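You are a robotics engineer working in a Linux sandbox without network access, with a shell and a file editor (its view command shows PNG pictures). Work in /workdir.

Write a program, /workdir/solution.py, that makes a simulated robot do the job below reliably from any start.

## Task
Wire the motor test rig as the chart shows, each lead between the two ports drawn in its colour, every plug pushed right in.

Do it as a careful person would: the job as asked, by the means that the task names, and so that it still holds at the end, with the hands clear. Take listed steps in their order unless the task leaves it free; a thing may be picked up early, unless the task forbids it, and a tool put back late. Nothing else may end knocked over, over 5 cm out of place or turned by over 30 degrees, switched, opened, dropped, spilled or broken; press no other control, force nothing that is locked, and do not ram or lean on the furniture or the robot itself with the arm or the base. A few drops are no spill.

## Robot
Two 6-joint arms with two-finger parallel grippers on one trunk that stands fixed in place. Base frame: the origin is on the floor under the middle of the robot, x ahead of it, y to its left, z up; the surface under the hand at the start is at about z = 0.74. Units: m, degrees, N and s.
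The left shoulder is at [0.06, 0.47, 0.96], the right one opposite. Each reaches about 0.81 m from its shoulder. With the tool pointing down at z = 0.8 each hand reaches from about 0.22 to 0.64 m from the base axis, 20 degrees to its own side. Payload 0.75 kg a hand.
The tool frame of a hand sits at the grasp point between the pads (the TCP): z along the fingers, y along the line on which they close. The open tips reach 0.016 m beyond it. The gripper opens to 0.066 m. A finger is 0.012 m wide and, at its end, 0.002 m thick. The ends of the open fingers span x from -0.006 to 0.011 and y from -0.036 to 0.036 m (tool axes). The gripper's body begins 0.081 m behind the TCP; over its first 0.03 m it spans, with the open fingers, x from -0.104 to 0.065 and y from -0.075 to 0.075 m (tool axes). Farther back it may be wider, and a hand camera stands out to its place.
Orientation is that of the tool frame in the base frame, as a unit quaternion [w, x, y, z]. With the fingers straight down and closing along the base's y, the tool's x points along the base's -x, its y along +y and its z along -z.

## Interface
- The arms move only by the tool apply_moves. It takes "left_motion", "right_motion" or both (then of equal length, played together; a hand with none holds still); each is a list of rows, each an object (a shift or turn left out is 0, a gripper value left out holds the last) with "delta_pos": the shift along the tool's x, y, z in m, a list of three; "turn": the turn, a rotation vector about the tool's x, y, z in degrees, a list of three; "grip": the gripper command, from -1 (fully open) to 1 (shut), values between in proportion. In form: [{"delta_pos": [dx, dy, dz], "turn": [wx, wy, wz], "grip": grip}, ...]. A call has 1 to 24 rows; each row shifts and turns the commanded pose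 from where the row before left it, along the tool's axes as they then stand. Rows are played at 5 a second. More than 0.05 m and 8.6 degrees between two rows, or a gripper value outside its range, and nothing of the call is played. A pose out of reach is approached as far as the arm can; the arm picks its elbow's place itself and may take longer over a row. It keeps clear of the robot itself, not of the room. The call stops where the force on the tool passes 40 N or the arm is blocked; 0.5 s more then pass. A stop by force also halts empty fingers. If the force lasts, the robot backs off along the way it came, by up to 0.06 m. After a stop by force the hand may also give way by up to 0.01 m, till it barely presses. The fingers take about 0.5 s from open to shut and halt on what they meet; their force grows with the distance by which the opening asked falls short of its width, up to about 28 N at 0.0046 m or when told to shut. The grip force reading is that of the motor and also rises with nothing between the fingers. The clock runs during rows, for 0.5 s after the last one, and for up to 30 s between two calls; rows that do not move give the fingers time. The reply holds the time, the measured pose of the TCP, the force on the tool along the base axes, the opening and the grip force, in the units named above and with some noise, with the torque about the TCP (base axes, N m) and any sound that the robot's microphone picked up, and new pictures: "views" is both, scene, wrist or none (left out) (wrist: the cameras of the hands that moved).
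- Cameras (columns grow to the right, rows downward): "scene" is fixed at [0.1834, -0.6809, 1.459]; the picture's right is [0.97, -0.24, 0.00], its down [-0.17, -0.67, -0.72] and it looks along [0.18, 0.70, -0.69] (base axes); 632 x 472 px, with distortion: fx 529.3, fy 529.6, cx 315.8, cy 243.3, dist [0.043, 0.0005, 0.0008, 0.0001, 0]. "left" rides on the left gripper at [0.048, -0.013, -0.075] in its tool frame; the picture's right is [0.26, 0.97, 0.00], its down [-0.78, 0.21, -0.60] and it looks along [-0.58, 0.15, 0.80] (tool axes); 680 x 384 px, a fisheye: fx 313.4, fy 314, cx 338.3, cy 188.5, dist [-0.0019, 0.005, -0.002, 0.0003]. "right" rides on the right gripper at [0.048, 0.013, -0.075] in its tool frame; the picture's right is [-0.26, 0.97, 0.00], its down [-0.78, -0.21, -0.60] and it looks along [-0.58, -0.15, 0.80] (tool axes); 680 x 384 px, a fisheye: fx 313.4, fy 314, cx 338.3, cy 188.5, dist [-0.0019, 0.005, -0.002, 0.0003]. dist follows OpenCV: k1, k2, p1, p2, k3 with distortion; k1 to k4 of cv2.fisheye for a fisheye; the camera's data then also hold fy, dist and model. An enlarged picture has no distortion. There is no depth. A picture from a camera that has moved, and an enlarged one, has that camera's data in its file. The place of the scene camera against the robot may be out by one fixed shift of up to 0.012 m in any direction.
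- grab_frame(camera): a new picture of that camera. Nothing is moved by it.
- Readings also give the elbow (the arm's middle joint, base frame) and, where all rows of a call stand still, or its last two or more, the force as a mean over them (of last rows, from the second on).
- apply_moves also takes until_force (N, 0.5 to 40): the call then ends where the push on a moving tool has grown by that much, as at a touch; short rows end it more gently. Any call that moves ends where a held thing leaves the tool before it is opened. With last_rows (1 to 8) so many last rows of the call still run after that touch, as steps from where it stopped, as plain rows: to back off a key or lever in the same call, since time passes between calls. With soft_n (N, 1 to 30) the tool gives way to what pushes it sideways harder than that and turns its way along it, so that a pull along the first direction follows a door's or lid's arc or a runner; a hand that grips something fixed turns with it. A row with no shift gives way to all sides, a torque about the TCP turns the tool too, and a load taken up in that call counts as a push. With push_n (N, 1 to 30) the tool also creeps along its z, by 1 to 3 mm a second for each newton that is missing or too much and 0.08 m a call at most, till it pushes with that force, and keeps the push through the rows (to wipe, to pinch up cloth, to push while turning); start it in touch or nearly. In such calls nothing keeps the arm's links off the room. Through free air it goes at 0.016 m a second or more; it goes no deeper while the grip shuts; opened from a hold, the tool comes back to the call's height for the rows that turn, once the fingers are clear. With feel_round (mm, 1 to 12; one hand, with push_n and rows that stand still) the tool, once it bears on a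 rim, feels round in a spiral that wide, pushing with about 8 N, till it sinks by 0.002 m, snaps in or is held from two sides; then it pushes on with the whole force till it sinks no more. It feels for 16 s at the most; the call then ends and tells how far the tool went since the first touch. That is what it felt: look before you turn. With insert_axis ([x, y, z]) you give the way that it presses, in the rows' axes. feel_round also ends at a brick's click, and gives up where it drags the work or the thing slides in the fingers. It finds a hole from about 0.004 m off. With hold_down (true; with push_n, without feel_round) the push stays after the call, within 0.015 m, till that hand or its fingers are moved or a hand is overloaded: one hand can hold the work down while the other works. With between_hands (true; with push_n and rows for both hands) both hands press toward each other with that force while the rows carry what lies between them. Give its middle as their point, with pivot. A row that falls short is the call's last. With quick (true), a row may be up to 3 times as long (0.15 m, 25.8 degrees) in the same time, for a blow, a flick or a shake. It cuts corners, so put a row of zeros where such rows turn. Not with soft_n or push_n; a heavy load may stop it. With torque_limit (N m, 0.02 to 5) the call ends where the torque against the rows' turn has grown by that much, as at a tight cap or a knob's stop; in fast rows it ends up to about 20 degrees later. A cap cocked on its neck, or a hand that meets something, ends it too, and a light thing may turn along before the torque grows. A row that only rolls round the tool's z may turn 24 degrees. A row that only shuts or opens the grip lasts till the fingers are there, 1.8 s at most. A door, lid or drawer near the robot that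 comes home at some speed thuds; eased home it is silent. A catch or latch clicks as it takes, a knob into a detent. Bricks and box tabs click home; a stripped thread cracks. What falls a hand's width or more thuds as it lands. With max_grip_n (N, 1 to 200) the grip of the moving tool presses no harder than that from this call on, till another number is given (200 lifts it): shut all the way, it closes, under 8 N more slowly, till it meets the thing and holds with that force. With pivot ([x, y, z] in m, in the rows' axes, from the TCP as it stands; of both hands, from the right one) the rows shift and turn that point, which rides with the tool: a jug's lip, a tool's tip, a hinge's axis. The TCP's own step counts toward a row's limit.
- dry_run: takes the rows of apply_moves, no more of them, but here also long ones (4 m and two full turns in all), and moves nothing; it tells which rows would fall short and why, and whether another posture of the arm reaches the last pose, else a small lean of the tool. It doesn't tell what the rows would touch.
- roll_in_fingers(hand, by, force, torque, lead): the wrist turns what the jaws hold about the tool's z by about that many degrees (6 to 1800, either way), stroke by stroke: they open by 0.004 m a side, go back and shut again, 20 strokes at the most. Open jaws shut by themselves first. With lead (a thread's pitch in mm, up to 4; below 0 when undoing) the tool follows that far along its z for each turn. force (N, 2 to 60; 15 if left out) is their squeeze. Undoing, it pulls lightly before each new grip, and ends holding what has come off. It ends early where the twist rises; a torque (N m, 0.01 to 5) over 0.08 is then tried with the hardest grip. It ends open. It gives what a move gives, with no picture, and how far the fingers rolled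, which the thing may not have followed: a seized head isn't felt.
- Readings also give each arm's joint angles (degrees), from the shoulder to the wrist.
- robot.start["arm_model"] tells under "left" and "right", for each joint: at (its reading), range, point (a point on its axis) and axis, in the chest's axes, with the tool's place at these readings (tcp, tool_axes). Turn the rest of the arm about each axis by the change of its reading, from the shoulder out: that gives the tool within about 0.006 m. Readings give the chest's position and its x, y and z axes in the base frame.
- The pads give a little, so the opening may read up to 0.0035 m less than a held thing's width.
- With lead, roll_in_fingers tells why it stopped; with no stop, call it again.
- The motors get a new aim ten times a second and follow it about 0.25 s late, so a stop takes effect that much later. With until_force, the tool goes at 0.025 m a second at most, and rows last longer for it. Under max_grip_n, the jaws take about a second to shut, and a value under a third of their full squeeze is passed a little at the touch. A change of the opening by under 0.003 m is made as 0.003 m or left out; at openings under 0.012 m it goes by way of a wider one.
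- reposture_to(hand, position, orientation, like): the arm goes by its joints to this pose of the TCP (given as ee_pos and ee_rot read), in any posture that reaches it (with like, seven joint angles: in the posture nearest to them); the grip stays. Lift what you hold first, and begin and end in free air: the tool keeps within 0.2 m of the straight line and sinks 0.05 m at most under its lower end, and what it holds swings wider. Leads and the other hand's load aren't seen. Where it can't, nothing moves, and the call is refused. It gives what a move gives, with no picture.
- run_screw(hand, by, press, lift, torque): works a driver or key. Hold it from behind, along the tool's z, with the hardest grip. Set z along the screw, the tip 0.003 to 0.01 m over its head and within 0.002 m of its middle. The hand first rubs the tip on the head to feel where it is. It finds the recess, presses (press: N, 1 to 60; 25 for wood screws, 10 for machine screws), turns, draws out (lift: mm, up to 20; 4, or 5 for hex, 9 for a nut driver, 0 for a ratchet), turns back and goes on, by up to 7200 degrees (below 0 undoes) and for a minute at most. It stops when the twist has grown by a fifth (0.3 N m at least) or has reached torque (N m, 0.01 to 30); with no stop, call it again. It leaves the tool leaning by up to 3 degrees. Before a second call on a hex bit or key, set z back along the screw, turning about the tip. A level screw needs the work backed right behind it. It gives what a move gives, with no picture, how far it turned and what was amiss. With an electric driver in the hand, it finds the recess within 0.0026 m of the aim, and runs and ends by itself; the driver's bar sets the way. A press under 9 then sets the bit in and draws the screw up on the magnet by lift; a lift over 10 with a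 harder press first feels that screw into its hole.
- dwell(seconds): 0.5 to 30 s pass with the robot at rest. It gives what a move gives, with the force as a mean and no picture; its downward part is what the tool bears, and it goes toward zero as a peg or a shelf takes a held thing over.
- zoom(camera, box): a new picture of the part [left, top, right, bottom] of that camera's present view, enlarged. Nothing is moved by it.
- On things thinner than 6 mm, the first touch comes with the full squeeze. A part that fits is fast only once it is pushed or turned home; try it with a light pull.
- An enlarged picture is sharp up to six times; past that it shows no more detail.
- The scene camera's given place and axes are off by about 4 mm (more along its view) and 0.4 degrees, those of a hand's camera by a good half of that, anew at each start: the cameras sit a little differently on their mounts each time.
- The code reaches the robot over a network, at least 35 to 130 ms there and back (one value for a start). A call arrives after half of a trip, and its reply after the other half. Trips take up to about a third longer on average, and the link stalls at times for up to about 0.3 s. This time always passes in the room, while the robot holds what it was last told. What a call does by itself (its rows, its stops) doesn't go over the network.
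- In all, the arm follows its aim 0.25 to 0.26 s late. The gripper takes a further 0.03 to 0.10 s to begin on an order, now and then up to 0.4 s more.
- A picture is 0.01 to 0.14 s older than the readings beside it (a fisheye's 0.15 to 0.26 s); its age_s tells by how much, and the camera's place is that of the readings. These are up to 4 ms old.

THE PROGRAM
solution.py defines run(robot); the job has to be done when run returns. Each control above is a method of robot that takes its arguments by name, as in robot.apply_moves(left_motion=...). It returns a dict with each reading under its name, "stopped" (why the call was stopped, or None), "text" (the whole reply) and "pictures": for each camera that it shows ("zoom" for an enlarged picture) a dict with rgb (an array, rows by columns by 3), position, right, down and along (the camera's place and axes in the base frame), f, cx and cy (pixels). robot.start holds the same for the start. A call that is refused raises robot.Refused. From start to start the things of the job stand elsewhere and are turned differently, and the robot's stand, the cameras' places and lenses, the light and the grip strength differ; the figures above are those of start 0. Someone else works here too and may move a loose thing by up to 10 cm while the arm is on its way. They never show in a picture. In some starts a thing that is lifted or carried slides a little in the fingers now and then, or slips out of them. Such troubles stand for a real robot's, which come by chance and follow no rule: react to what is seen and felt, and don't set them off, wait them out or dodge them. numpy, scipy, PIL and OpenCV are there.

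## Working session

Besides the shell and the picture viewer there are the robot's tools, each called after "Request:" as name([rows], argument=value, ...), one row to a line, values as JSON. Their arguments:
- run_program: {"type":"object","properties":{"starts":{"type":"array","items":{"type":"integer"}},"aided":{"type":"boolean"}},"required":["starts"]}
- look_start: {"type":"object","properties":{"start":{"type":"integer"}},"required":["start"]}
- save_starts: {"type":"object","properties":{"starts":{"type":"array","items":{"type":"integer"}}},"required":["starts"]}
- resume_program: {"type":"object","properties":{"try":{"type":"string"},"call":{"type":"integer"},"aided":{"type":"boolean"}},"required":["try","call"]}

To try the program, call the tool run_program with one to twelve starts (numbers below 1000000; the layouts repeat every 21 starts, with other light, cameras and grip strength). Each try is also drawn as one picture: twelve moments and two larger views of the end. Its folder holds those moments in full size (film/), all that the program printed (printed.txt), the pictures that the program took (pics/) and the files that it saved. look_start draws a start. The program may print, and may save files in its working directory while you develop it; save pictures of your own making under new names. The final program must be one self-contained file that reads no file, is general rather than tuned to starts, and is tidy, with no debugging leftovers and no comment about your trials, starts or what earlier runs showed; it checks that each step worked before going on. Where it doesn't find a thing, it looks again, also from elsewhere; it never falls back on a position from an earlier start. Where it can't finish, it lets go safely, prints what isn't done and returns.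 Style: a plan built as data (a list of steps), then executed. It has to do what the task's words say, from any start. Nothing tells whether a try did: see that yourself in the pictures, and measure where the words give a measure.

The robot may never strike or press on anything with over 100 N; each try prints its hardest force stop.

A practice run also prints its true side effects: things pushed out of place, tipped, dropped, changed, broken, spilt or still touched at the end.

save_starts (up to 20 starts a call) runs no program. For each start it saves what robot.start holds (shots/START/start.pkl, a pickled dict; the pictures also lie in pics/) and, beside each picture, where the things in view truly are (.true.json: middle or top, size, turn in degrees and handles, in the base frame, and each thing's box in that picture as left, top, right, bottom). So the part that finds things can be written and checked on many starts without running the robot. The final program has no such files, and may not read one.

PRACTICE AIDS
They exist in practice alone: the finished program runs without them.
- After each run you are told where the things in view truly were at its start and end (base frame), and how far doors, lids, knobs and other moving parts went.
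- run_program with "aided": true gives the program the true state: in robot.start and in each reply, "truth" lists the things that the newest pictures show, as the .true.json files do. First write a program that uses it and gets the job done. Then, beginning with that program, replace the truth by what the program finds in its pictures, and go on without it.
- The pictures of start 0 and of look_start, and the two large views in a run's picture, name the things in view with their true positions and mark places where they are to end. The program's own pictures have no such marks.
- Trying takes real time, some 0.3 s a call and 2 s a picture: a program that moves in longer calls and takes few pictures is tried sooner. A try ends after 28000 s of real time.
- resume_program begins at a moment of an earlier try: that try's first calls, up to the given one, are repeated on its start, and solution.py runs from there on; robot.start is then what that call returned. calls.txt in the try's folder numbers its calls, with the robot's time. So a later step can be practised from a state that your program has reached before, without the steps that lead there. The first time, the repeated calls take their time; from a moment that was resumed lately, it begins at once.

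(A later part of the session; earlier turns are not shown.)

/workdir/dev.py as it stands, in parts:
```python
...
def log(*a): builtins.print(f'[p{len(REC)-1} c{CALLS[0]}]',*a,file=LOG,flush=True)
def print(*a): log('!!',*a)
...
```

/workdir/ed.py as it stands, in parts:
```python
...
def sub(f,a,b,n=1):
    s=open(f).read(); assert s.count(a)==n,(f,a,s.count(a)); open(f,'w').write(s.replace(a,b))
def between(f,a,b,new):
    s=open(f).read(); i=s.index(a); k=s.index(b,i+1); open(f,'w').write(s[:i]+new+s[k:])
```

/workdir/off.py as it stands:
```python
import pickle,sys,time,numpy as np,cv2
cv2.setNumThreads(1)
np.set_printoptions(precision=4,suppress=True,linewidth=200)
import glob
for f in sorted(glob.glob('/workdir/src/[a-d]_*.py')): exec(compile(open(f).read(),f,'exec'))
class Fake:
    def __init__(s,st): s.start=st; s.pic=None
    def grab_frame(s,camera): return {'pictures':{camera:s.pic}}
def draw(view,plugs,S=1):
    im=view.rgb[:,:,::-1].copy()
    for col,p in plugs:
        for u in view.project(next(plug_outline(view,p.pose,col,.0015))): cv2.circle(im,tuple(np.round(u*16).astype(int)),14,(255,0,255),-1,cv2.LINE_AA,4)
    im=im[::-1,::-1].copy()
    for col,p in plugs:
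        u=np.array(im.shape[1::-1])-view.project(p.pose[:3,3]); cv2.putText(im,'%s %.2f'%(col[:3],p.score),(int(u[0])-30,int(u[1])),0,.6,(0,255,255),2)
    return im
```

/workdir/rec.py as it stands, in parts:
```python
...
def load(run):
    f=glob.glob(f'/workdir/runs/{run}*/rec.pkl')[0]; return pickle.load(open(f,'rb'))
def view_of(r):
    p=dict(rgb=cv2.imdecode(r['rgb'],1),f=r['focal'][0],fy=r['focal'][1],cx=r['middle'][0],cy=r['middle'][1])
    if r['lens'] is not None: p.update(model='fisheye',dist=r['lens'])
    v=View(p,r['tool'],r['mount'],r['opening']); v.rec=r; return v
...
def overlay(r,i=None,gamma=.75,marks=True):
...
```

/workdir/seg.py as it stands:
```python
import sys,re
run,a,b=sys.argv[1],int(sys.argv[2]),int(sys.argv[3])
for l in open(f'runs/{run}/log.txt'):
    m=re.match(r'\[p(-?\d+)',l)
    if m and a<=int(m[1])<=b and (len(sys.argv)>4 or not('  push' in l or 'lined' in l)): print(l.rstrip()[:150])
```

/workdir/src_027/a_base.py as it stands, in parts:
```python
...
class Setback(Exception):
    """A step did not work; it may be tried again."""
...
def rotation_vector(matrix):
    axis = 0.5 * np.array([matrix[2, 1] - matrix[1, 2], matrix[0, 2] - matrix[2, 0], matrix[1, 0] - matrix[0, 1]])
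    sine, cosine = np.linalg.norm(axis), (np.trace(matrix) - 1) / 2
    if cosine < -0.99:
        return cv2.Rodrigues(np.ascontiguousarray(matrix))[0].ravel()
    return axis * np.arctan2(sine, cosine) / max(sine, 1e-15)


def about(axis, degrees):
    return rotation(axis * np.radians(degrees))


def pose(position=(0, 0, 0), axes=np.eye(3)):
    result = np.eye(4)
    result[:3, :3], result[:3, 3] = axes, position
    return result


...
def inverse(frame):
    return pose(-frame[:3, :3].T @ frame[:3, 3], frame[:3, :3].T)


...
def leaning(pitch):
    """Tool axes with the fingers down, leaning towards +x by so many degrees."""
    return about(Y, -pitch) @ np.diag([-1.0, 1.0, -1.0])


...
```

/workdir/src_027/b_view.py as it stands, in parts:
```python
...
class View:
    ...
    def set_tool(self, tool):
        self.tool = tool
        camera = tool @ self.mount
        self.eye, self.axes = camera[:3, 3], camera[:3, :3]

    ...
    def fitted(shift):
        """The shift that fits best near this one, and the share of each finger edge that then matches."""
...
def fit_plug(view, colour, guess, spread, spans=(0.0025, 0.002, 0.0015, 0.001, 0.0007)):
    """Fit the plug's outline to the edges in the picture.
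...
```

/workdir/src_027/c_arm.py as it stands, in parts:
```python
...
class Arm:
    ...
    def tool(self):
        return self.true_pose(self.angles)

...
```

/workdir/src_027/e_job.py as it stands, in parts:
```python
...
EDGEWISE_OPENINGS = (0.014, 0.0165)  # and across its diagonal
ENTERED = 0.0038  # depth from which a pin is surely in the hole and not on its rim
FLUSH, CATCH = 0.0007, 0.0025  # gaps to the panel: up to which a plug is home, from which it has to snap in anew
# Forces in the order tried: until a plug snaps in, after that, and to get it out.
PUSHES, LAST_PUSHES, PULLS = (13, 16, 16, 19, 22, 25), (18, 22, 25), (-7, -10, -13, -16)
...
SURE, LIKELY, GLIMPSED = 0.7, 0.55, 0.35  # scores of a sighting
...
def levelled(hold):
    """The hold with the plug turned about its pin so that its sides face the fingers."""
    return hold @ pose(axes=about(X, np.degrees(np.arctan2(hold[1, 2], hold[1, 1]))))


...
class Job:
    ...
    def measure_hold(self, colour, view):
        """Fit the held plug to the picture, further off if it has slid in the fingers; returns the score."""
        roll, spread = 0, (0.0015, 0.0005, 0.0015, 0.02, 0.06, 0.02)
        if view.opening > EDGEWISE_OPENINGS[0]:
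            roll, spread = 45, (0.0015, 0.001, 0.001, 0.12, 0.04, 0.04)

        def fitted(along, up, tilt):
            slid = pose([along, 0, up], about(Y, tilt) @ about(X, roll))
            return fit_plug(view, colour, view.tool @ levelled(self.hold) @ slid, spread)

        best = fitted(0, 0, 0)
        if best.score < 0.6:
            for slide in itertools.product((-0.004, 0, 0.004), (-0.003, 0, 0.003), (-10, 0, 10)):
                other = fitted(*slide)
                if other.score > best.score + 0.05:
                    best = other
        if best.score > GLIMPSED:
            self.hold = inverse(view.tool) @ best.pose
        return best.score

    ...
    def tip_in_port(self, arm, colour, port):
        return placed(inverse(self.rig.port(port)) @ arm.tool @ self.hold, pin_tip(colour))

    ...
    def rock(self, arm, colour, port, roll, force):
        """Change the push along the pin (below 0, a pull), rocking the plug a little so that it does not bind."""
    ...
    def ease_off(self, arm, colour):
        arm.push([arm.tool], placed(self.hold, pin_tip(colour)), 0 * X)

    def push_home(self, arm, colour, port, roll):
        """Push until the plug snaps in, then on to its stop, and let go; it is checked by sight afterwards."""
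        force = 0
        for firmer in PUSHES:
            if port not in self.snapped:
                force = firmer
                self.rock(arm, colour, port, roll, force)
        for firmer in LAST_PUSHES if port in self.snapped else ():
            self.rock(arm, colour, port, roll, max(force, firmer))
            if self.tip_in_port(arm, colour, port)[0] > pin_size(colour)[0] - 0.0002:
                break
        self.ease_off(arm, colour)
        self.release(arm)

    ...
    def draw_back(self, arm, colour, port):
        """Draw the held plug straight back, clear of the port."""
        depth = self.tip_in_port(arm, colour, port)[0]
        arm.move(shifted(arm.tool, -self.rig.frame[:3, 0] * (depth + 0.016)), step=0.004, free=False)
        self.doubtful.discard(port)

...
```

```bash
cd /workdir && sed -n 168,210p src/b_view.py; cat dev.py; cat build.sh; cat rec.py; cat summ.py; cat ed.py
```

```text
        (np.r_[rear + 0.0043 * circle, rear - X * SLEEVE_LENGTH + 0.0027 * circle], 0.0),
        (np.array([rear, rear - X * 0.025]), 0.0022),
    )
    return [outline(eye, placed(plug, corners), rounding, step) for corners, rounding in solids]


def clear_of(eye, solids, points, margin):
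    clear = np.ones(points.shape[:-1], bool)
    for _, normals in solids:
        clear &= ((points - eye) @ normals.T).max(-1) > margin
    return clear


def plug_outline(view, plug, colour, step=0.0008):
    """The visible outline of a plug: points, normals and the part (0 body, 1 pin, 2 sleeve)."""
    solids = plug_solids(view.eye, plug, colour, step)
    parts = []
    for i, (points, normals) in enumerate(solids[:3]):
        kept = clear_of(view.eye, solids[:i] + solids[i + 1:], points, 0.0005) & view.shows(points)
        parts.append((points[kept], normals[kept], np.full(kept.sum(), i)))
    return map(np.concatenate, zip(*parts))


def fit_plug(view, colour, guess, spread, spans=(0.0025, 0.002, 0.0015, 0.001, 0.0007)):
    """Fit the plug's outline to the edges in the picture.

    `spread` is how far it may be from the guess, along and about its own axes. The score is
    the share of the outline that has an edge.
    """
    own_axes = np.kron(np.eye(2), guess[:3, :3])
    pixel = view.pixel_size(guess[:3, 3])
    prior = own_axes @ np.diag((max(0.0004, 2 * pixel) / np.array(spread)) ** 2) @ own_axes.T
    plug = guess
    for span in spans:
        span = max(span, 2.5 * pixel)
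        points, normals, part = plug_outline(view, plug, colour)
        if len(points) < 25:
            return Sighting(plug, 0.0)

        def contrast(inside, outside):
            body, pin = (view.sample(inside, view.cue(name)) - view.sample(outside, view.cue(name))
                         for name in (colour, "brass"))
            if colour in ("white", "black"):

# ======== development only
import pickle, time, traceback, builtins, sys
np.set_printoptions(precision=4,suppress=True,linewidth=200)
REC=[]; MOVES=[]; LOG=open('log.txt','w'); CALLS=[0]
def log(*a): builtins.print(f'[p{len(REC)-1} c{CALLS[0]}]',*a,file=LOG,flush=True)
def print(*a): log('!!',*a)
def mm(v): return (np.asarray(v)*1000).round(1)
def dg(v): return np.degrees(v).round(1)
def pl(p): return f'{mm(p[:3,3])} {heading_of(p):.0f}'
def wrap(cls,name,before=None,after=None):
    f=getattr(cls,name)
    def g(self,*a,**k):
        if before: before(self,*a,**k)
        r=f(self,*a,**k)
        if after: after(self,r,*a,**k)
        return r
    setattr(cls,name,g)
def caller(n=3): return [f.name for f in traceback.extract_stack() if f.name not in('g','look','fit_plug','play','<lambda>','caller','observe')][-1]
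_look=Arm.look
def look(self,point=None,half_width=None):
    v=_look(self,point,half_width); v.rec=dict(rgb=cv2.imencode('.jpg',v.rgb,[cv2.IMWRITE_JPEG_QUALITY,97,cv2.IMWRITE_JPEG_SAMPLING_FACTOR,cv2.IMWRITE_JPEG_SAMPLING_FACTOR_444])[1],focal=v.focal,middle=v.middle,lens=v.lens,mount=v.mount,opening=v.opening,tool=v.tool,arm=self.name,
        by=caller(),fits=[],rings=[],angles=self.angles,rising=self.rising,call=CALLS[0],point=point); REC.append(v.rec); return v
Arm.look=look
_fit=fit_plug
def fit_plug(view,colour,guess,spread,*a,**k):
    r=_fit(view,colour,guess,spread,*a,**k); view.rec['fits'].append((colour,view.tool,guess,spread,r.pose,r.score,caller())); return r
_obs=Rig.observe
def observe(self,arm,view,*a,**k):
    r=_obs(self,arm,view,*a,**k); view.rec.update(tool=view.tool,rig=self.frame,seen=r,slack=arm.slack); return r
Rig.observe=observe
_ring=measure_ring
def measure_ring(view,centre,axes,*a,**k):
    r=_ring(view,centre,axes,*a,**k); view.rec['rings'].append((view.tool,centre,axes,r)); return r
_read=Arm.read
def read(self,reply):
    _read(self,reply); self.reply={k:v for k,v in reply.items() if k!='pictures'}; self.force=np.round(reply[self.name+'_contact_force'])
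    self.last=reply.get('heard') or ''
    if self.last and self.last!='snap': log('heard',self.last)
Arm.read=read
_play=Arm.play
def play(self,commands,*a,**k):
    q0=self.angles
    try: return _play(self,commands,*a,**k)
    finally: MOVES.append(dict(arm=self.name,q0=q0,q=self.angles,qc=self.solve(self.command,self.angles),rising=self.rising,bias=self.lag_bias.copy(),n=len(commands),reply=self.reply,by=[f.name for f in traceback.extract_stack() if f.name!='g'][-4:-1],tool=self.tool,pic=len(REC),call=CALLS[0]))
Arm.play=play
CUR={}
def where(j):
    a=j.working; p=inverse(j.rig.port(CUR['port']))@a.tool@j.hold; return f"tip {mm(placed(p,pin_tip(CUR['colour'])))} rot {dg(rotation_vector(p[:3,:3]))} F {a.force} {a.last}"
def hs(h): return f'{mm(h[:3,3])} {dg(rotation_vector(h[:3,:3]@leaning(0).T))}'
wrap(Job,'calibrate',after=lambda j,r,a:log('cal',a.name,dg(a.error[:6]),mm(a.error[6:]),j.rig.state[:3]))
wrap(Job,'read_chart',after=lambda j,r:log('chart',j.wiring))
wrap(Job,'survey',after=lambda j,r:[log(c,*[pl(p)+';' for p in j.loose[c]]) for c in COLOURS])
wrap(Job,'wire',before=lambda j,c:(CUR.update(job=j,colour=c),log('=== wire',c)))
wrap(Job,'search',after=lambda j,r,c,*a:log('found',*[pl(p)+';' for p in j.loose[c]]))
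wrap(Job,'pick',before=lambda j,g,c,p:log('pick',g.arm.name,g.pitch,g.roll,round(g.cost,1),pl(p)),after=lambda j,r,g,c,p:log(' hold',hs(j.hold),g.arm.opening,'%.2f'%max(f[5] for f in REC[-1]['fits'])))
wrap(Job,'straddle',before=lambda j,g,c,p:log(" style",STYLES.index(g.style)) if g.style in STYLES[1:] else 0)
wrap(Job,'inspect',after=lambda j,r,c,p:log(' inspect',r and mm(placed(inverse(j.rig.port(p)),r[1][:3,3])+X*.014),'%.2f'%max(f[5] for f in REC[-1]['fits']),'port',p,REC[-1]['seen']))
wrap(Job,'pass_across',before=lambda j,*a:log('pass_across'))
wrap(Job,'move_over',before=lambda j,*a:log('move_over'))
wrap(Job,'start_afresh',before=lambda j,*a:log('start_afresh'))
wrap(Job,'push_from_behind',before=lambda j,*a:log('behind'))
wrap(Job,'push_again',before=lambda j,*a:log('again'))
wrap(Job,'hoist',before=lambda j,a,c,l,g:log('hoist',a.name,pl(l),g,0))
wrap(Job,'plug_in',before=lambda j,a,c,p:(CUR.update(port=p),log('plug_in',p)))
wrap(Job,'rock',before=lambda j,a,c,p,*r:CUR.update(port=p))
wrap(Job,'push_home',after=lambda j,r,a,c,p,*k:p not in j.snapped and log('silent'))
wrap(Job,'lay_down',before=lambda j,a,c,p:log('lay_down',pl(p)))
wrap(Job,'line_up',after=lambda j,r,*a:log(' lined',where(j),hs(j.hold),'%.2f'%max(f[5] for f in REC[-1]['fits']),REC[-1]['seen']))
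wrap(Arm,'push',after=lambda a,r,t,p,f1,**k:log('  push %.0f'%np.linalg.norm(f1[:2]),where(CUR['job'])))
class Cap(Exception): pass
class Counting:
    def __init__(s,r): s.r=r; s.start=r.start; s.Refused=r.Refused
    def __getattr__(s,n):
        def f(**k):
            CALLS[0]+=1
            if CALLS[0]>1300: raise Cap()
            return getattr(s.r,n)(**k)
        return f
_run=run
def run(robot):
    try: _run(Counting(robot))
    except Exception: log(traceback.format_exc()); builtins.print('CRASH')
    finally:
        j=CUR.get('job'); builtins.print('seated',j and sorted(j.seated)); log('seated',j and len(j.seated)); cv2.imwrite('end.png',robot.zoom(camera='scene',box=[120,80,600,440])['pictures']['zoom']['rgb'][:,:,::-1])
        pickle.dump((robot.start,REC,MOVES),open('rec.pkl','wb')); log('end',MOVES[-1]['reply']['time'])
#!/bin/bash
cd /workdir; cat src/[a-f]_*.py "$@" > solution.py; python3 -m py_compile solution.py && wc -l solution.py
from off import *
from plot import grid as G, panel
def load(run):
    f=glob.glob(f'/workdir/runs/{run}*/rec.pkl')[0]; return pickle.load(open(f,'rb'))
def view_of(r):
    p=dict(rgb=cv2.imdecode(r['rgb'],1),f=r['focal'][0],fy=r['focal'][1],cx=r['middle'][0],cy=r['middle'][1])
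    if r['lens'] is not None: p.update(model='fisheye',dist=r['lens'])
    v=View(p,r['tool'],r['mount'],r['opening']); v.rec=r; return v
def dots(im,v,pts,col,rad=14):
    for u in v.project(pts): cv2.circle(im,tuple(np.clip(np.round(u*16),-1e5,1e5).astype(int).tolist()),rad,col,-1,cv2.LINE_AA,4)
def overlay(r,i=None,gamma=.75,marks=True):
    v=view_of(r); im=((v.rgb[:,:,::-1]/255.)**gamma*255).astype(np.uint8); txt=[]
    for colour,tool,guess,spread,p,score,by in r['fits'] if marks else []:
        if score<.55 and by=='find_plugs': continue
        v.set_tool(tool); dots(im,v,next(plug_outline(v,p,colour,.0015)),(255,0,255),20); txt.append((v.project(p[:3,3]),'%s%.2f'%(colour[0],score)))
    for tool,c,axes,res in r['rings'] if marks else []:
        v.set_tool(tool); t=np.linspace(0,6.28,24); circ=(np.outer(np.cos(t),axes[:,1])+np.outer(np.sin(t),axes[:,2]))*.008
        dots(im,v,(res[0] if res else c)+circ,(0,255,0) if res else (0,0,255),20)
    im=im[::-1,::-1].copy()
    for u,s in txt: u=np.array(im.shape[1::-1])-u; cv2.putText(im,s,(int(u[0])-30,int(u[1])),0,.9,(0,255,255),2)
    cv2.putText(im,f"{i} {r['arm'][0]} {r['by']}",(5,30),0,1.1,(0,255,255),2)
    return im
def show(run,idx,cols=4,scale=.5,marks=True,out='v/a.png'):
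    st,R,M=load(run); G([cv2.resize(overlay(R[i],i,marks=marks),None,fx=scale,fy=scale,interpolation=cv2.INTER_AREA) for i in idx if i<len(R)],cols,out)
if __name__=='__main__':
    idx=[j for a in sys.argv[4].split(',') for j in (range(int(a.split(':')[0]),int(a.split(':')[1])+1) if ':' in a else [int(a)])]
    show(sys.argv[1],idx,int(sys.argv[2]),float(sys.argv[3]),len(sys.argv)<6)
import sys,re,glob
SHORT=[('has moved','mv'),('not where it was seen','gone'),('not between','nbtw'),('closed to (\\S+)','cl\\1'),('not seen in the fingers','nsif'),('sits badly','bad'),('does not go in','NOIN'),('not go right in','NOHOME'),('limit at (\\d+)','F\\1'),('left the tool','SLIP'),('lies over','OVER'),('slipped out','SLIP0'),('cannot reach','reach'),('out of reach','oor'),('no loose','NOLOOSE'),('cannot be gripped','NOGRIP'),('no place','NOPLACE'),('not wired','FAILED'),('be lined','NOLINE'),('blocked','BLOCK')]
for f in sorted(glob.glob(f'runs/{sys.argv[1]}*/log.txt')):
    seated=end='?';out=[];cur=None;segs=[]
    for l in open(f):
        m=re.match(r'\[p(-?\d+) c(\d+)\] (.*)',l)
        if not m: segs.append(['',l.strip()]); continue
        p,c,t=m.groups()
        if t.startswith('seated'): seated=t
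        if t.startswith('=== wire'): cur=[t.split()[2][:3]+':']; segs.append(cur); continue
        if t.startswith('end'): end=f'{t} s, {p} pics, {c} calls'
        if cur is None:
            if t.startswith('!!') or 'Trace' in t: segs.append(['',t])
            continue
        if t.startswith('!!'):
            for a,b in SHORT:
                k=re.search(a,t)
                if k: cur.append(k.expand(b)+('' if b=='mv' else '@'+p)); break
            else: cur.append(t+'@'+p)
        elif t in('pass_across','move_over','start_afresh','silent','behind','again'): cur.append({'p':'P','m':'M'}.get(t[0],t[-6:].upper())+'@'+p)
        elif t.startswith(' hold') and float(t.split()[-2])>.0125: cur.append('EDGE%s@%s'%(t.split()[-1],p))
        elif t.startswith(' style'): cur.append('s'+t[-1])
        elif t.startswith('heard'): cur.append(t[6:]+'@'+p)
        elif t.startswith(' inspect'):
            v=re.findall(r'-?\d+\.\d*',t)
            if 'None' in t: cur.append('iNone@'+p)
            elif float(v[0])<-.7: cur.append('iOUT%s@%s'%(v[0],p))
        elif t.startswith('  push') and 'snap' in t: cur.append('*'+t.split()[1])
    print(f.split('/')[1],end,seated)
    def comp(s):
        o=[]
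        for w in s:
            if o and o[-1][0].split('@')[0]==w.split('@')[0]: o[-1][1]+=1
            else: o.append([w,1])
        return ' '.join(w+(f'x{n}' if n>1 else '') for w,n in o)
    print('   '+' | '.join(comp(s)[:int(sys.argv[2]) if len(sys.argv)>2 else 200] for s in segs if len(s)>1))
A,B,C,D,E,F=['/workdir/src/'+x for x in('a_base.py','b_view.py','c_arm.py','d_chart.py','e_job.py','f_plan.py')]
def sub(f,a,b,n=1):
    s=open(f).read(); assert s.count(a)==n,(f,a,s.count(a)); open(f,'w').write(s.replace(a,b))
def between(f,a,b,new):
    s=open(f).read(); i=s.index(a); k=s.index(b,i+1); open(f,'w').write(s[:i]+new+s[k:])
```

```bash
cd /workdir && ls runs | tail -15 && python3 seg.py 027_start101 30 40 v | cut -c1-220 | head -50 && python3 rec.py 027_start101 4 0.45 31:38
```

```text
026_start95
026_start96
026_start97
027_start100
027_start101
027_start102
027_start105
027_start118
027_start87
027_start89
027_start90
027_start91
027_start93
027_start98
027_start99
[p30 c84] found [369.9 -49.3 745.2] 7; [ 366.8 -111.   745.2] -38;
[p31 c87] pick left 30 0 0.9 [ 366.8 -111.   745.2] -38
[p34 c97]  hold [-0.9  0.2 14.5] [-0.1 29.6 -0.2] 0.0109 0.83
[p34 c97] hoist left [405.6 156.6 746. ] 65 -1.0 0
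[p34 c100] plug_in 5
[p37 c107]  lined tip [-4.7  0.7 -0.1] rot [-5.7  0.3  0.1] F [-7.  9.  2.]  [ 0.4  0.5 13.4] [-0.6 32.4 -1.4] 0.50 [5]
[p37 c108]   push 3 tip [ 6.4  0.5 -1. ] rot [-5.5  0.4  0.2] F [-14.  11.   2.]
[p37 c109]   push 13 tip [16.3  4.5 -4.6] rot [-5.8 -0.2  0.9] F [-2. -9. -1.]
[p37 c110]   push 16 tip [17.1  6.8 -4.2] rot [-5.5 -0.1  0.5] F [ -4. -10.   0.]
[p37 c111]   push 16 tip [17.5  6.5 -4.5] rot [-5.8  0.   0.8] F [-5. -9. -0.]
[p37 c112]   push 19 tip [19.4  8.4 -3.7] rot [-5.8 -0.1  1. ] F [ -6. -10.  -0.]
[p37 c113]   push 22 tip [21.8 11.3 -3.6] rot [-5.8 -0.2  1.1] F [ -6. -11.   0.]
[p37 c114]   push 25 tip [22.3 13.  -4. ] rot [-5.7 -0.2  1.4] F [ -8. -10.   2.]
[p37 c115]   push 0 tip [22.  12.9 -4.7] rot [-6.  -0.2  1.4] F [ 3. -6. -1.]
[p37 c117] silent
[p39 c121]  inspect None 0.28 port 5 [4, 6, 5]
[p40 c123] found [356.8 167.8 745.2] 121; [393.4  58.9 745.4] 0;
```

View /workdir/v/a.png

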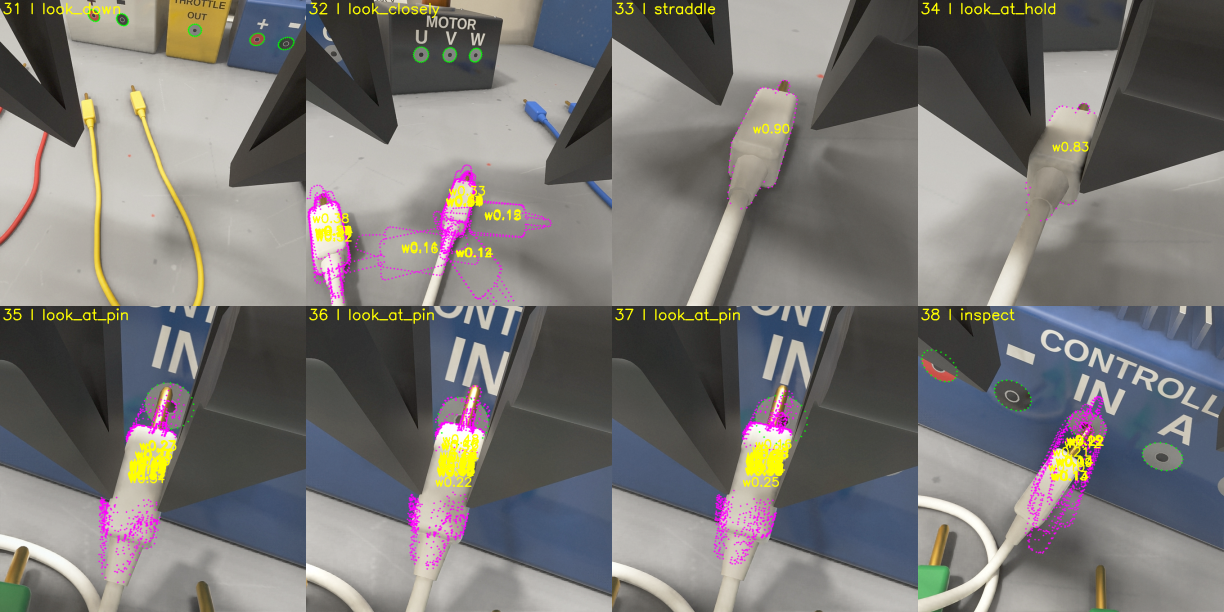

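```bash
cd /workdir && cat off.py | head -20; cat > t_hold.py <<'EOF'
from rec import *
import time
def search(v,colour,hold,alongs,ups,tilts,spread):
    out=[]
    for a,u,t in itertools.product(alongs,ups,tilts):
        r=fit_plug(v,colour,v.tool@levelled(hold)@pose([a,0,u],about(Y,t)),spread)
        out.append((r.score,a,u,t,inverse(v.tool)@r.pose))
    return sorted(out,key=lambda o:-o[0])
st,R,M=load('027_start101')
for i in (35,36,37):
    r=R[i]; v=view_of(r); c,tool,guess,spread,p,s,by=r['fits'][0]; v.set_tool(tool)
    hold=inverse(R[34]['fits'][0][1])@R[34]['fits'][0][4]
    t=time.time()
    o=search(v,c,hold,(-.004,0,.004),(-.003,0,.003),range(-40,41,10),spread)
    print(i,time.time()-t)
    for s,a,u,t,h in o[:5]: print('  %.2f'%s,a,u,t,(h[:3,3]*1000).round(1),np.degrees(rotation_vector(h[:3,:3]@leaning(0).T)).round(1))
EOF
python3 t_hold.py
```

```text
import pickle,sys,time,numpy as np,cv2
cv2.setNumThreads(1)
np.set_printoptions(precision=4,suppress=True,linewidth=200)
import glob
for f in sorted(glob.glob('/workdir/src/[a-d]_*.py')): exec(compile(open(f).read(),f,'exec'))
class Fake:
    def __init__(s,st): s.start=st; s.pic=None
    def grab_frame(s,camera): return {'pictures':{camera:s.pic}}
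def draw(view,plugs,S=1):
    im=view.rgb[:,:,::-1].copy()
    for col,p in plugs:
        for u in view.project(next(plug_outline(view,p.pose,col,.0015))): cv2.circle(im,tuple(np.round(u*16).astype(int)),14,(255,0,255),-1,cv2.LINE_AA,4)
    im=im[::-1,::-1].copy()
    for col,p in plugs:
        u=np.array(im.shape[1::-1])-view.project(p.pose[:3,3]); cv2.putText(im,'%s %.2f'%(col[:3],p.score),(int(u[0])-30,int(u[1])),0,.6,(0,255,255),2)
    return imTraceback (most recent call last):
  File "/workdir/t_hold.py", line 14, in <module>
    o=search(v,c,hold,(-.004,0,.004),(-.003,0,.003),range(-40,41,10),spread)
  File "/workdir/t_hold.py", line 6, in search
    r=fit_plug(v,colour,v.tool@levelled(hold)@pose([a,0,u],about(Y,t)),spread)
                               ^^^^^^^^
NameError: name 'levelled' is not defined. Did you mean: 'reversed'?
```

```bash
cd /workdir && cat > t_holdstat.py <<'EOF'
from rec import *
import glob
S=[]
for f in sorted(glob.glob('runs/02[5-7]*/rec.pkl')):
    st,R,M=pickle.load(open(f,'rb'))
    for i,r in enumerate(R):
        if r['by'] in('look_at_pin','look_at_hold') and r['fits']:
            s=max(x[5] for x in r['fits']); S.append((s,f.split('/')[1],i,r['by'],r['fits'][0][0],len(r['fits']),r['opening']))
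s=np.array([x[0] for x in S]); print(len(s),np.percentile(s,[.5,1,2,5,10,50]))
for x in sorted(S)[:45]: print('%.2f'%x[0],*x[1:])
EOF
python3 t_holdstat.py
```

```text
1749 [0.5905 0.6158 0.6489 0.6854 0.7113 0.8068]
0.13 026_start85 95 look_at_hold yellow 28 0.0033
0.41 025_start73 103 look_at_hold white 28 0.0108
0.50 027_start101 37 look_at_pin white 28 0.0109
0.52 025_start84 133 look_at_pin blue 28 0.0109
0.53 025_start84 132 look_at_pin blue 28 0.0109
0.54 027_start101 36 look_at_pin white 28 0.0109
0.54 027_start101 158 look_at_pin black 28 0.0109
0.56 025_start84 131 look_at_pin blue 28 0.0111
0.58 025_start84 56 look_at_pin white 28 0.0109
0.59 025_start74 139 look_at_pin blue 28 0.0109
0.60 027_start87 97 look_at_hold yellow 28 0.011
0.61 027_start101 35 look_at_pin white 28 0.0109
0.61 026_start96 184 look_at_hold blue 1 0.011
0.61 026_start96 186 look_at_pin blue 1 0.011
0.61 025_start82 95 look_at_pin yellow 1 0.011
0.61 027_start102 75 look_at_pin blue 28 0.0108
0.61 027_start102 76 look_at_pin blue 1 0.0108
0.62 027_start101 159 look_at_pin black 1 0.0109
0.62 025_start79 121 look_at_pin blue 1 0.0108
0.62 027_start100 118 look_at_pin blue 28 0.0109
0.62 027_start87 54 look_at_pin white 28 0.011
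0.62 025_start82 162 look_at_pin blue 28 0.011
0.62 026_start94 149 look_at_pin blue 1 0.0108
0.63 026_start95 145 look_at_pin blue 1 0.011
0.63 027_start99 25 look_at_hold black 1 0.0109
0.63 025_start82 96 look_at_pin yellow 1 0.011
0.63 025_start82 101 look_at_pin yellow 1 0.011
0.64 027_start105 126 look_at_pin blue 1 0.0109
0.64 026_start95 116 look_at_pin red 1 0.0106
0.64 027_start102 50 look_at_pin white 1 0.0108
0.64 027_start93 127 look_at_hold blue 1 0.0119
0.64 025_start82 99 look_at_pin yellow 1 0.011
0.65 025_start79 122 look_at_pin blue 1 0.0108
0.65 027_start87 46 look_at_hold white 1 0.011
0.65 025_start82 100 look_at_pin yellow 1 0.011
0.65 027_start99 52 look_at_hold white 1 0.0109
0.65 025_start73 90 look_at_pin red 1 0.0108
0.65 027_start102 26 look_at_pin black 1 0.0108
0.65 027_start118 26 look_at_pin white 1 0.0108
0.65 027_start105 125 look_at_pin blue 1 0.0109
0.66 025_start73 118 look_at_pin white 1 0.0108
0.66 026_start97 26 look_at_pin white 1 0.0109
0.66 025_start75 110 look_at_pin red 1 0.0109
0.66 026_start92 107 look_at_pin red 1 0.0109
0.66 026_start94 36 look_at_pin green 1 0.0108
```

```bash
cd /workdir && sed -i 's/\[a-d\]_/[a-e]_/' off.py && cat > t_hold.py <<'EOF'
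from rec import *
import time
def search(v,colour,hold,alongs,ups,tilts,spread):
    out=[]
    for a,u,t in itertools.product(alongs,ups,tilts):
        r=fit_plug(v,colour,v.tool@levelled(hold)@pose([a,0,u],about(Y,t)),spread)
        out.append((r.score,a,u,t,inverse(v.tool)@r.pose))
    return sorted(out,key=lambda o:-o[0])
for run,idx in (('027_start101',(35,36,37,158)),('025_start73',(103,)),('025_start84',(56,131,132,133)),('025_start74',(139,)),('027_start87',(97,54)),('027_start102',(75,))):
  st,R,M=load(run)
  for i in idx:
    r=R[i]; v=view_of(r); c,tool,guess,spread,p,s,by=r['fits'][0]; v.set_tool(tool)
    hold=inverse(tool)@guess
    t=time.time()
    o=search(v,c,hold,(-.004,0,.004),(-.003,0,.003),range(-40,41,10),spread)
    print(run,i,c,'%.1fs'%(time.time()-t),'guess',(hold[:3,3]*1000).round(1),np.degrees(rotation_vector(hold[:3,:3]@leaning(0).T)).round(1))
    for s,a,u,t,h in o[:3]: print('  %.2f'%s,a,u,t,(h[:3,3]*1000).round(1),np.degrees(rotation_vector(h[:3,:3]@leaning(0).T)).round(1))
EOF
python3 t_hold.py
```

```text
027_start101 35 white 1.5s guess [-0.9  0.2 14.5] [-0.1 29.6 -0.3]
  0.83 0 -0.003 -40 [ 1.3  0.3 19.4] [ -0.6 -12.7   0.1]
  0.76 0.004 -0.003 -40 [ 0.7  0.4 20.4] [ -0.2 -12.9   0.2]
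  0.72 0.004 -0.003 -20 [ 0.6  0.4 19.3] [-0.2  3.4 -1.7]
027_start101 36 white 1.5s guess [ 0.2  0.4 13.5] [-0.3 32.6 -1.1]
  0.88 0.004 -0.003 -40 [ 1.2  0.3 19.7] [ -0.9 -12.5   0.1]
  0.84 0 -0.003 -40 [ 2.   0.1 18.5] [ -1.4 -11.4  -0.1]
  0.84 0.004 -0.003 -30 [ 0.8  0.4 19.4] [-0.9  0.5 -1.3]
027_start101 37 white 1.5s guess [ 0.4  0.5 13.4] [-0.4 32.2 -1.4]
  0.87 0.004 -0.003 -40 [ 1.3  0.3 19.6] [ -1.1 -12.2   0. ]
  0.84 0.004 -0.003 -30 [ 0.8  0.4 19.4] [-1.   0.5 -1.4]
  0.78 0 -0.003 -40 [ 2.1  0.1 18.3] [ -1.6 -10.8  -0.3]
027_start101 158 black 1.6s guess [ 1.2  0.4 14.1] [ 0.1 20.6  0.6]
  0.62 0.004 0.003 20 [-3.3  0.4 13.2] [-0.1 45.5  0.3]
  0.61 0.004 0.003 30 [-3.   0.5 12.5] [-0.3 46.3  0.2]
  0.58 0.004 0 30 [-3.9  0.5 14.1] [-0.2 45.6  0.4]
025_start73 103 white 1.5s guess [ 0.8  0.  14.4] [ 0.  29.7  0. ]
  0.66 0.004 0.003 20 [-3.8  0.3 13.7] [-0.1 49.8 -0.1]
  0.58 0.004 0 20 [-4.2  0.5 14.7] [-0.1 49.  -0.2]
  0.55 0.004 0.003 30 [-3.7  0.1 13.5] [-0.3 50.9 -0.3]
025_start84 56 white 1.4s guess [ 0.5  0.2 14.2] [ 0.2 19.7  0.9]
  0.56 0 0.003 0 [ 0.9  0.  13.3] [ 0.1 20.7  0.3]
  0.55 0 0.003 30 [-1.2  0.2 10.3] [-0.2 41.9  0.6]
  0.55 0 0 0 [ 0.4  0.2 14.3] [ 0.2 19.6  0.5]
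025_start84 131 blue 1.6s guess [-2.5 -0.4 14.2] [-0.1 16.3 -0.8]
  0.55 0 0.003 0 [-1.8 -0.2 13. ] [-0.1 17.2 -1.2]
  0.52 0 -0.003 0 [-2.9 -0.5 15. ] [-0.2 15.3 -1.6]
  0.48 0.004 0.003 0 [-2.9 -0.3 14.6] [-0.3 17.  -1.3]
025_start84 132 blue 1.6s guess [-2.9 -0.4 15.1] [-0.2 15.1 -1.7]
  0.54 0 0.003 10 [-1.9 -0.1 12.9] [-0.  17.8 -1. ]
  0.53 0 0 0 [-2.7 -0.4 14.8] [-0.2 14.7 -1.8]
  0.52 -0.004 -0.003 0 [-2.5 -0.4 14.5] [-0.3 15.  -1.8]
025_start84 133 blue 1.7s guess [-2.7 -0.4 14.7] [-0.2 14.7 -1.8]
  0.52 0 0 10 [-2.4 -0.3 14. ] [ 0.  16.6 -1.4]
  0.51 0 0.003 0 [-2.1 -0.2 13.5] [-0.2 16.1 -1.6]
  0.51 -0.004 -0.003 0 [-2.5 -0.4 14.4] [-0.2 14.9 -1.9]
025_start74 139 blue 1.6s guess [ 6.6  0.3 11.6] [ 0.  15.2  0.2]
  0.61 -0.004 0 0 [ 7.2  0.1 10.4] [-0.2 15.9 -0.2]
  0.60 -0.004 0 -10 [ 7.1  0.2 10.8] [-0.1 15.3 -0.2]
  0.60 0 0 10 [ 6.9  0.2 10.8] [-0.2 16.  -0.2]
027_start87 97 yellow 1.6s guess [-3.6  0.  20.6] [-0. 20.  0.]
  0.60 0 0 10 [-3.9 -0.2 20.4] [ 0.  21.3  0.2]
  0.59 0 -0.003 0 [-4.7  0.1 22. ] [ 0.1 19.9  0.5]
  0.58 0 0 0 [-4.  -0.1 20.9] [ 0.2 20.5  0.3]
027_start87 54 white 1.4s guess [-4.6  0.3 16.4] [-0.1 20.3 -0.4]
  0.64 -0.004 0.003 30 [-4.8  0.1 10.1] [ 0.1 43.6 -0.3]
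  0.62 -0.004 -0.003 0 [-3.9  0.2 15.6] [ 0.  20.  -0.6]
  0.60 0 0 0 [-4.5  0.4 16.3] [ 0.  20.2 -0.7]
027_start102 75 blue 1.6s guess [ 4.4 -0.3 13. ] [-0.  16.6 -0.2]
  0.63 0.004 0 0 [ 4.1 -0.5 14.2] [-0.1 15.6 -0.4]
  0.62 0 0 10 [ 4.8 -0.2 12.3] [ 0.1 17.5 -0.1]
  0.62 0 0 0 [ 4.6 -0.3 12.9] [ 0.  16.4 -0.2]
```

```bash
cd /workdir && python3 - <<'EOF'
import glob,re,numpy as np
rows=[]
for f in sorted(glob.glob('runs/02[5-7]*/log.txt')):
    snapped=False; col=None
    for l in open(f):
        if '=== wire' in l: col=l.split()[-1]
        if 'plug_in' in l or 'lined' in l: snapped=False
        m=re.search(r'\[p(\d+).*push (\d+) tip \[(.*?)\]',l)
        if m and int(m.group(2))>=13:
            t=np.array(m.group(3).split(),float)
            snapped|='snap' in l
            rows.append((np.hypot(t[1],t[2]),t[0]-(14 if col=='white' else 16),snapped,f.split('/')[1],m.group(1),m.group(2),t))
for sn in (False,True):
    r=[x for x in rows if x[2]==sn]
    print(sn,len(r),np.percentile([x[0] for x in r],[50,90,99]),np.percentile([x[1] for x in r],[50,90,99]))
    for x in sorted(r,key=lambda x:-x[0])[:16]: print('   %.1f %.1f'%x[:2],*x[3:])
EOF
python3 - <<'EOF'
import sys; sys.path.insert(0,'/workdir')
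import os; os.chdir('/workdir')
from rec import *
ims=[]
for run,i in (('027_start101',157),('027_start101',158),('027_start101',159),('025_start73',102),('025_start73',103),('025_start73',104),('025_start84',132),('025_start84',56)):
    st,R,M=load(run); ims.append(cv2.resize(overlay(R[i],i,marks=False),(320,320),interpolation=cv2.INTER_AREA))
G(ims,4,'v/a.png')
EOF
```

```text
False 166 [ 1.30956756  4.4281612  10.11706526] [-1.9  -0.15  6.24]
   13.6 8.3 027_start101 37 25 [22.3 13.  -4. ]
   11.9 7.8 027_start101 37 22 [21.8 11.3 -3.6]
   9.2 5.4 027_start101 37 19 [19.4  8.4 -3.7]
   8.0 3.1 027_start101 37 16 [17.1  6.8 -4.2]
   7.9 3.5 027_start101 37 16 [17.5  6.5 -4.5]
   6.4 2.3 027_start101 37 13 [16.3  4.5 -4.6]
   5.2 -2.5 025_start81 95 19 [13.5 -3.4 -3.9]
   5.1 -3.0 025_start81 95 16 [13.  -2.5 -4.5]
   5.0 -3.2 025_start75 84 22 [12.8 -1.2 -4.9]
   5.0 -2.8 025_start75 84 25 [13.2 -2.  -4.6]
   4.9 -2.8 025_start81 95 16 [13.2 -2.7 -4.1]
   4.8 -3.7 025_start84 75 19 [12.3 -2.9 -3.8]
   4.7 -2.8 025_start73 39 13 [13.2  1.7 -4.4]
   4.7 -3.2 025_start81 95 13 [12.8 -2.1 -4.2]
   4.6 -3.0 025_start84 75 25 [13.  -2.8 -3.7]
   4.5 -3.2 025_start75 84 19 [12.8 -1.4 -4.3]
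True 895 [0.84852814 1.43804515 3.57884795] [1.  1.8 2.6]
   5.9 1.3 025_start81 95 22 [17.3 -5.1 -2.9]
   5.5 1.3 025_start81 95 22 [17.3 -4.9 -2.6]
   5.2 2.7 025_start74 69 18 [18.7  4.4 -2.7]
   4.8 2.4 025_start74 69 16 [18.4  3.7 -3. ]
   4.6 -0.2 025_start77 79 22 [15.8 -3.7 -2.7]
   4.5 0.8 025_start79 58 18 [16.8 -3.5 -2.8]
   4.3 1.6 025_start73 39 16 [17.6  1.9 -3.9]
   3.9 -0.2 025_start77 79 18 [15.8 -3.  -2.5]
   3.9 0.7 025_start76 94 19 [16.7 -2.3 -3.1]
   3.6 1.7 025_start73 39 18 [17.7  2.2 -2.8]
   3.5 0.0 025_start82 71 25 [16.  -1.2 -3.3]
   3.5 0.7 025_start76 94 19 [16.7 -2.4 -2.5]
   3.3 0.5 025_start79 58 13 [16.5 -2.6 -2.1]
   3.2 -1.4 025_start77 79 13 [14.6 -2.6 -1.9]
   3.2 0.7 025_start72 75 18 [16.7 -2.1 -2.4]
   3.2 -0.2 025_start82 71 22 [15.8 -1.5 -2.8]
```

View /workdir/v/a.png

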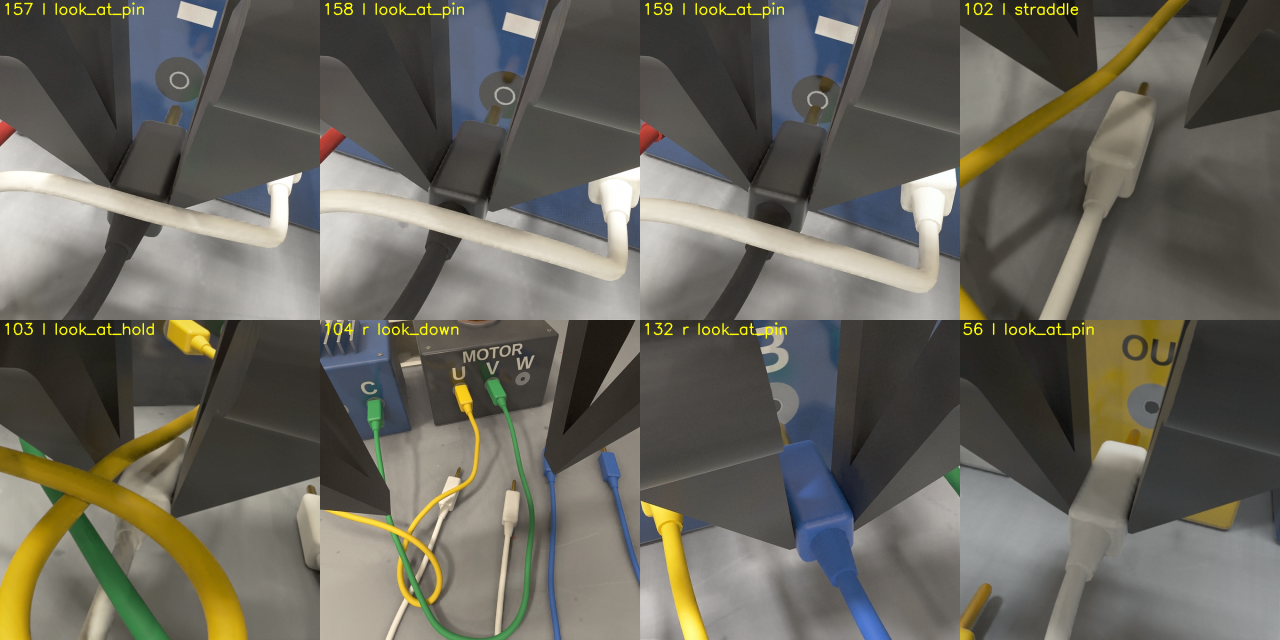

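```bash
cd /workdir && python3 - <<'EOF'
from ed import *
between(E,'''        best = fitted(0, 0, 0)
''','''        if best.score > GLIMPSED:
            self.hold''','''        best = fitted(0, 0, 0)
        for enough, least, tilts in ((0.6, 0, (-10, 0, 10)), (0.65, SURE, (-20, 20, -30, 30, -40, 40))):
            slides = itertools.product((-0.004, 0, 0.004), (-0.003, 0, 0.003), tilts) if best.score < enough else ()
            for other in itertools.starmap(fitted, slides):
                if other.score > max(best.score, least) + 0.05:
                    best = other
''')
sub(E,'''                force = firmer
                self.rock(arm, colour, port, roll, force)
''','''                force = firmer
                self.rock(arm, colour, port, roll, force)
            if port not in self.snapped and np.linalg.norm(self.tip_in_port(arm, colour, port)[1:]) > ASTRAY:
                self.ease_off(arm, colour)
                self.draw_back(arm, colour, port)
                raise Setback(f"the {colour} plug has missed the hole")
''')
sub(E,'''ENTERED = 0.0038  # depth from which a pin is surely in the hole and not on its rim
''','''ENTERED = 0.0038  # depth from which a pin is surely in the hole and not on its rim
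ASTRAY = 0.007  # a pin that a push takes this far sideways is not in the hole
''')
EOF
cat > t_hold2.py <<'EOF'
from rec import *
class J: pass
for run,idx in (('027_start101',(35,36,37,158,159)),('025_start73',(103,)),('025_start84',(56,131,132,133)),('025_start74',(139,)),('027_start87',(97,54)),('027_start102',(75,))):
  st,R,M=load(run)
  for i in idx:
    r=R[i]; v=view_of(r); c,tool,guess,spread,p,s,by=r['fits'][0]; v.set_tool(tool)
    j=J(); j.hold=inverse(tool)@guess; s=Job.measure_hold(j,c,v); h=j.hold
    print(run,i,c,'%.2f'%s,(h[:3,3]*1000).round(1),np.degrees(rotation_vector(h[:3,:3]@leaning(0).T)).round(1))
EOF
python3 t_hold2.py
```

```text
027_start101 35 white 0.83 [ 1.3  0.3 19.4] [ -0.6 -12.7   0.1]
027_start101 36 white 0.84 [ 2.   0.1 18.5] [ -1.4 -11.4  -0.1]
027_start101 37 white 0.84 [ 0.8  0.4 19.4] [-1.   0.5 -1.4]
027_start101 158 black 0.50 [ 1.   0.4 14.3] [ 0.1 20.9  0.5]
027_start101 159 black 0.65 [ 0.8  0.4 14.6] [ 0.3 20.8  0.5]
025_start73 103 white 0.43 [-3.3  0.2 14.4] [-0.1 45.  -0.2]
025_start84 56 white 0.55 [ 0.4  0.2 14.3] [ 0.2 19.6  0.5]
025_start84 131 blue 0.52 [-2.9 -0.5 15. ] [-0.2 15.3 -1.6]
025_start84 132 blue 0.53 [-2.7 -0.4 14.8] [-0.2 14.7 -1.8]
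025_start84 133 blue 0.49 [-2.7 -0.4 14.7] [-0.2 14.8 -1.9]
025_start74 139 blue 0.59 [ 6.8  0.3 11.3] [-0.  15.3 -0.1]
027_start87 97 yellow 0.58 [-4.  -0.1 20.9] [ 0.2 20.5  0.3]
027_start87 54 white 0.60 [-4.5  0.4 16.3] [ 0.  20.2 -0.7]
027_start102 75 blue 0.62 [ 4.6 -0.3 12.9] [ 0.  16.4 -0.2]
```

```bash
cd /workdir && ./build.sh dev.py
```

```text
1949 solution.py
```

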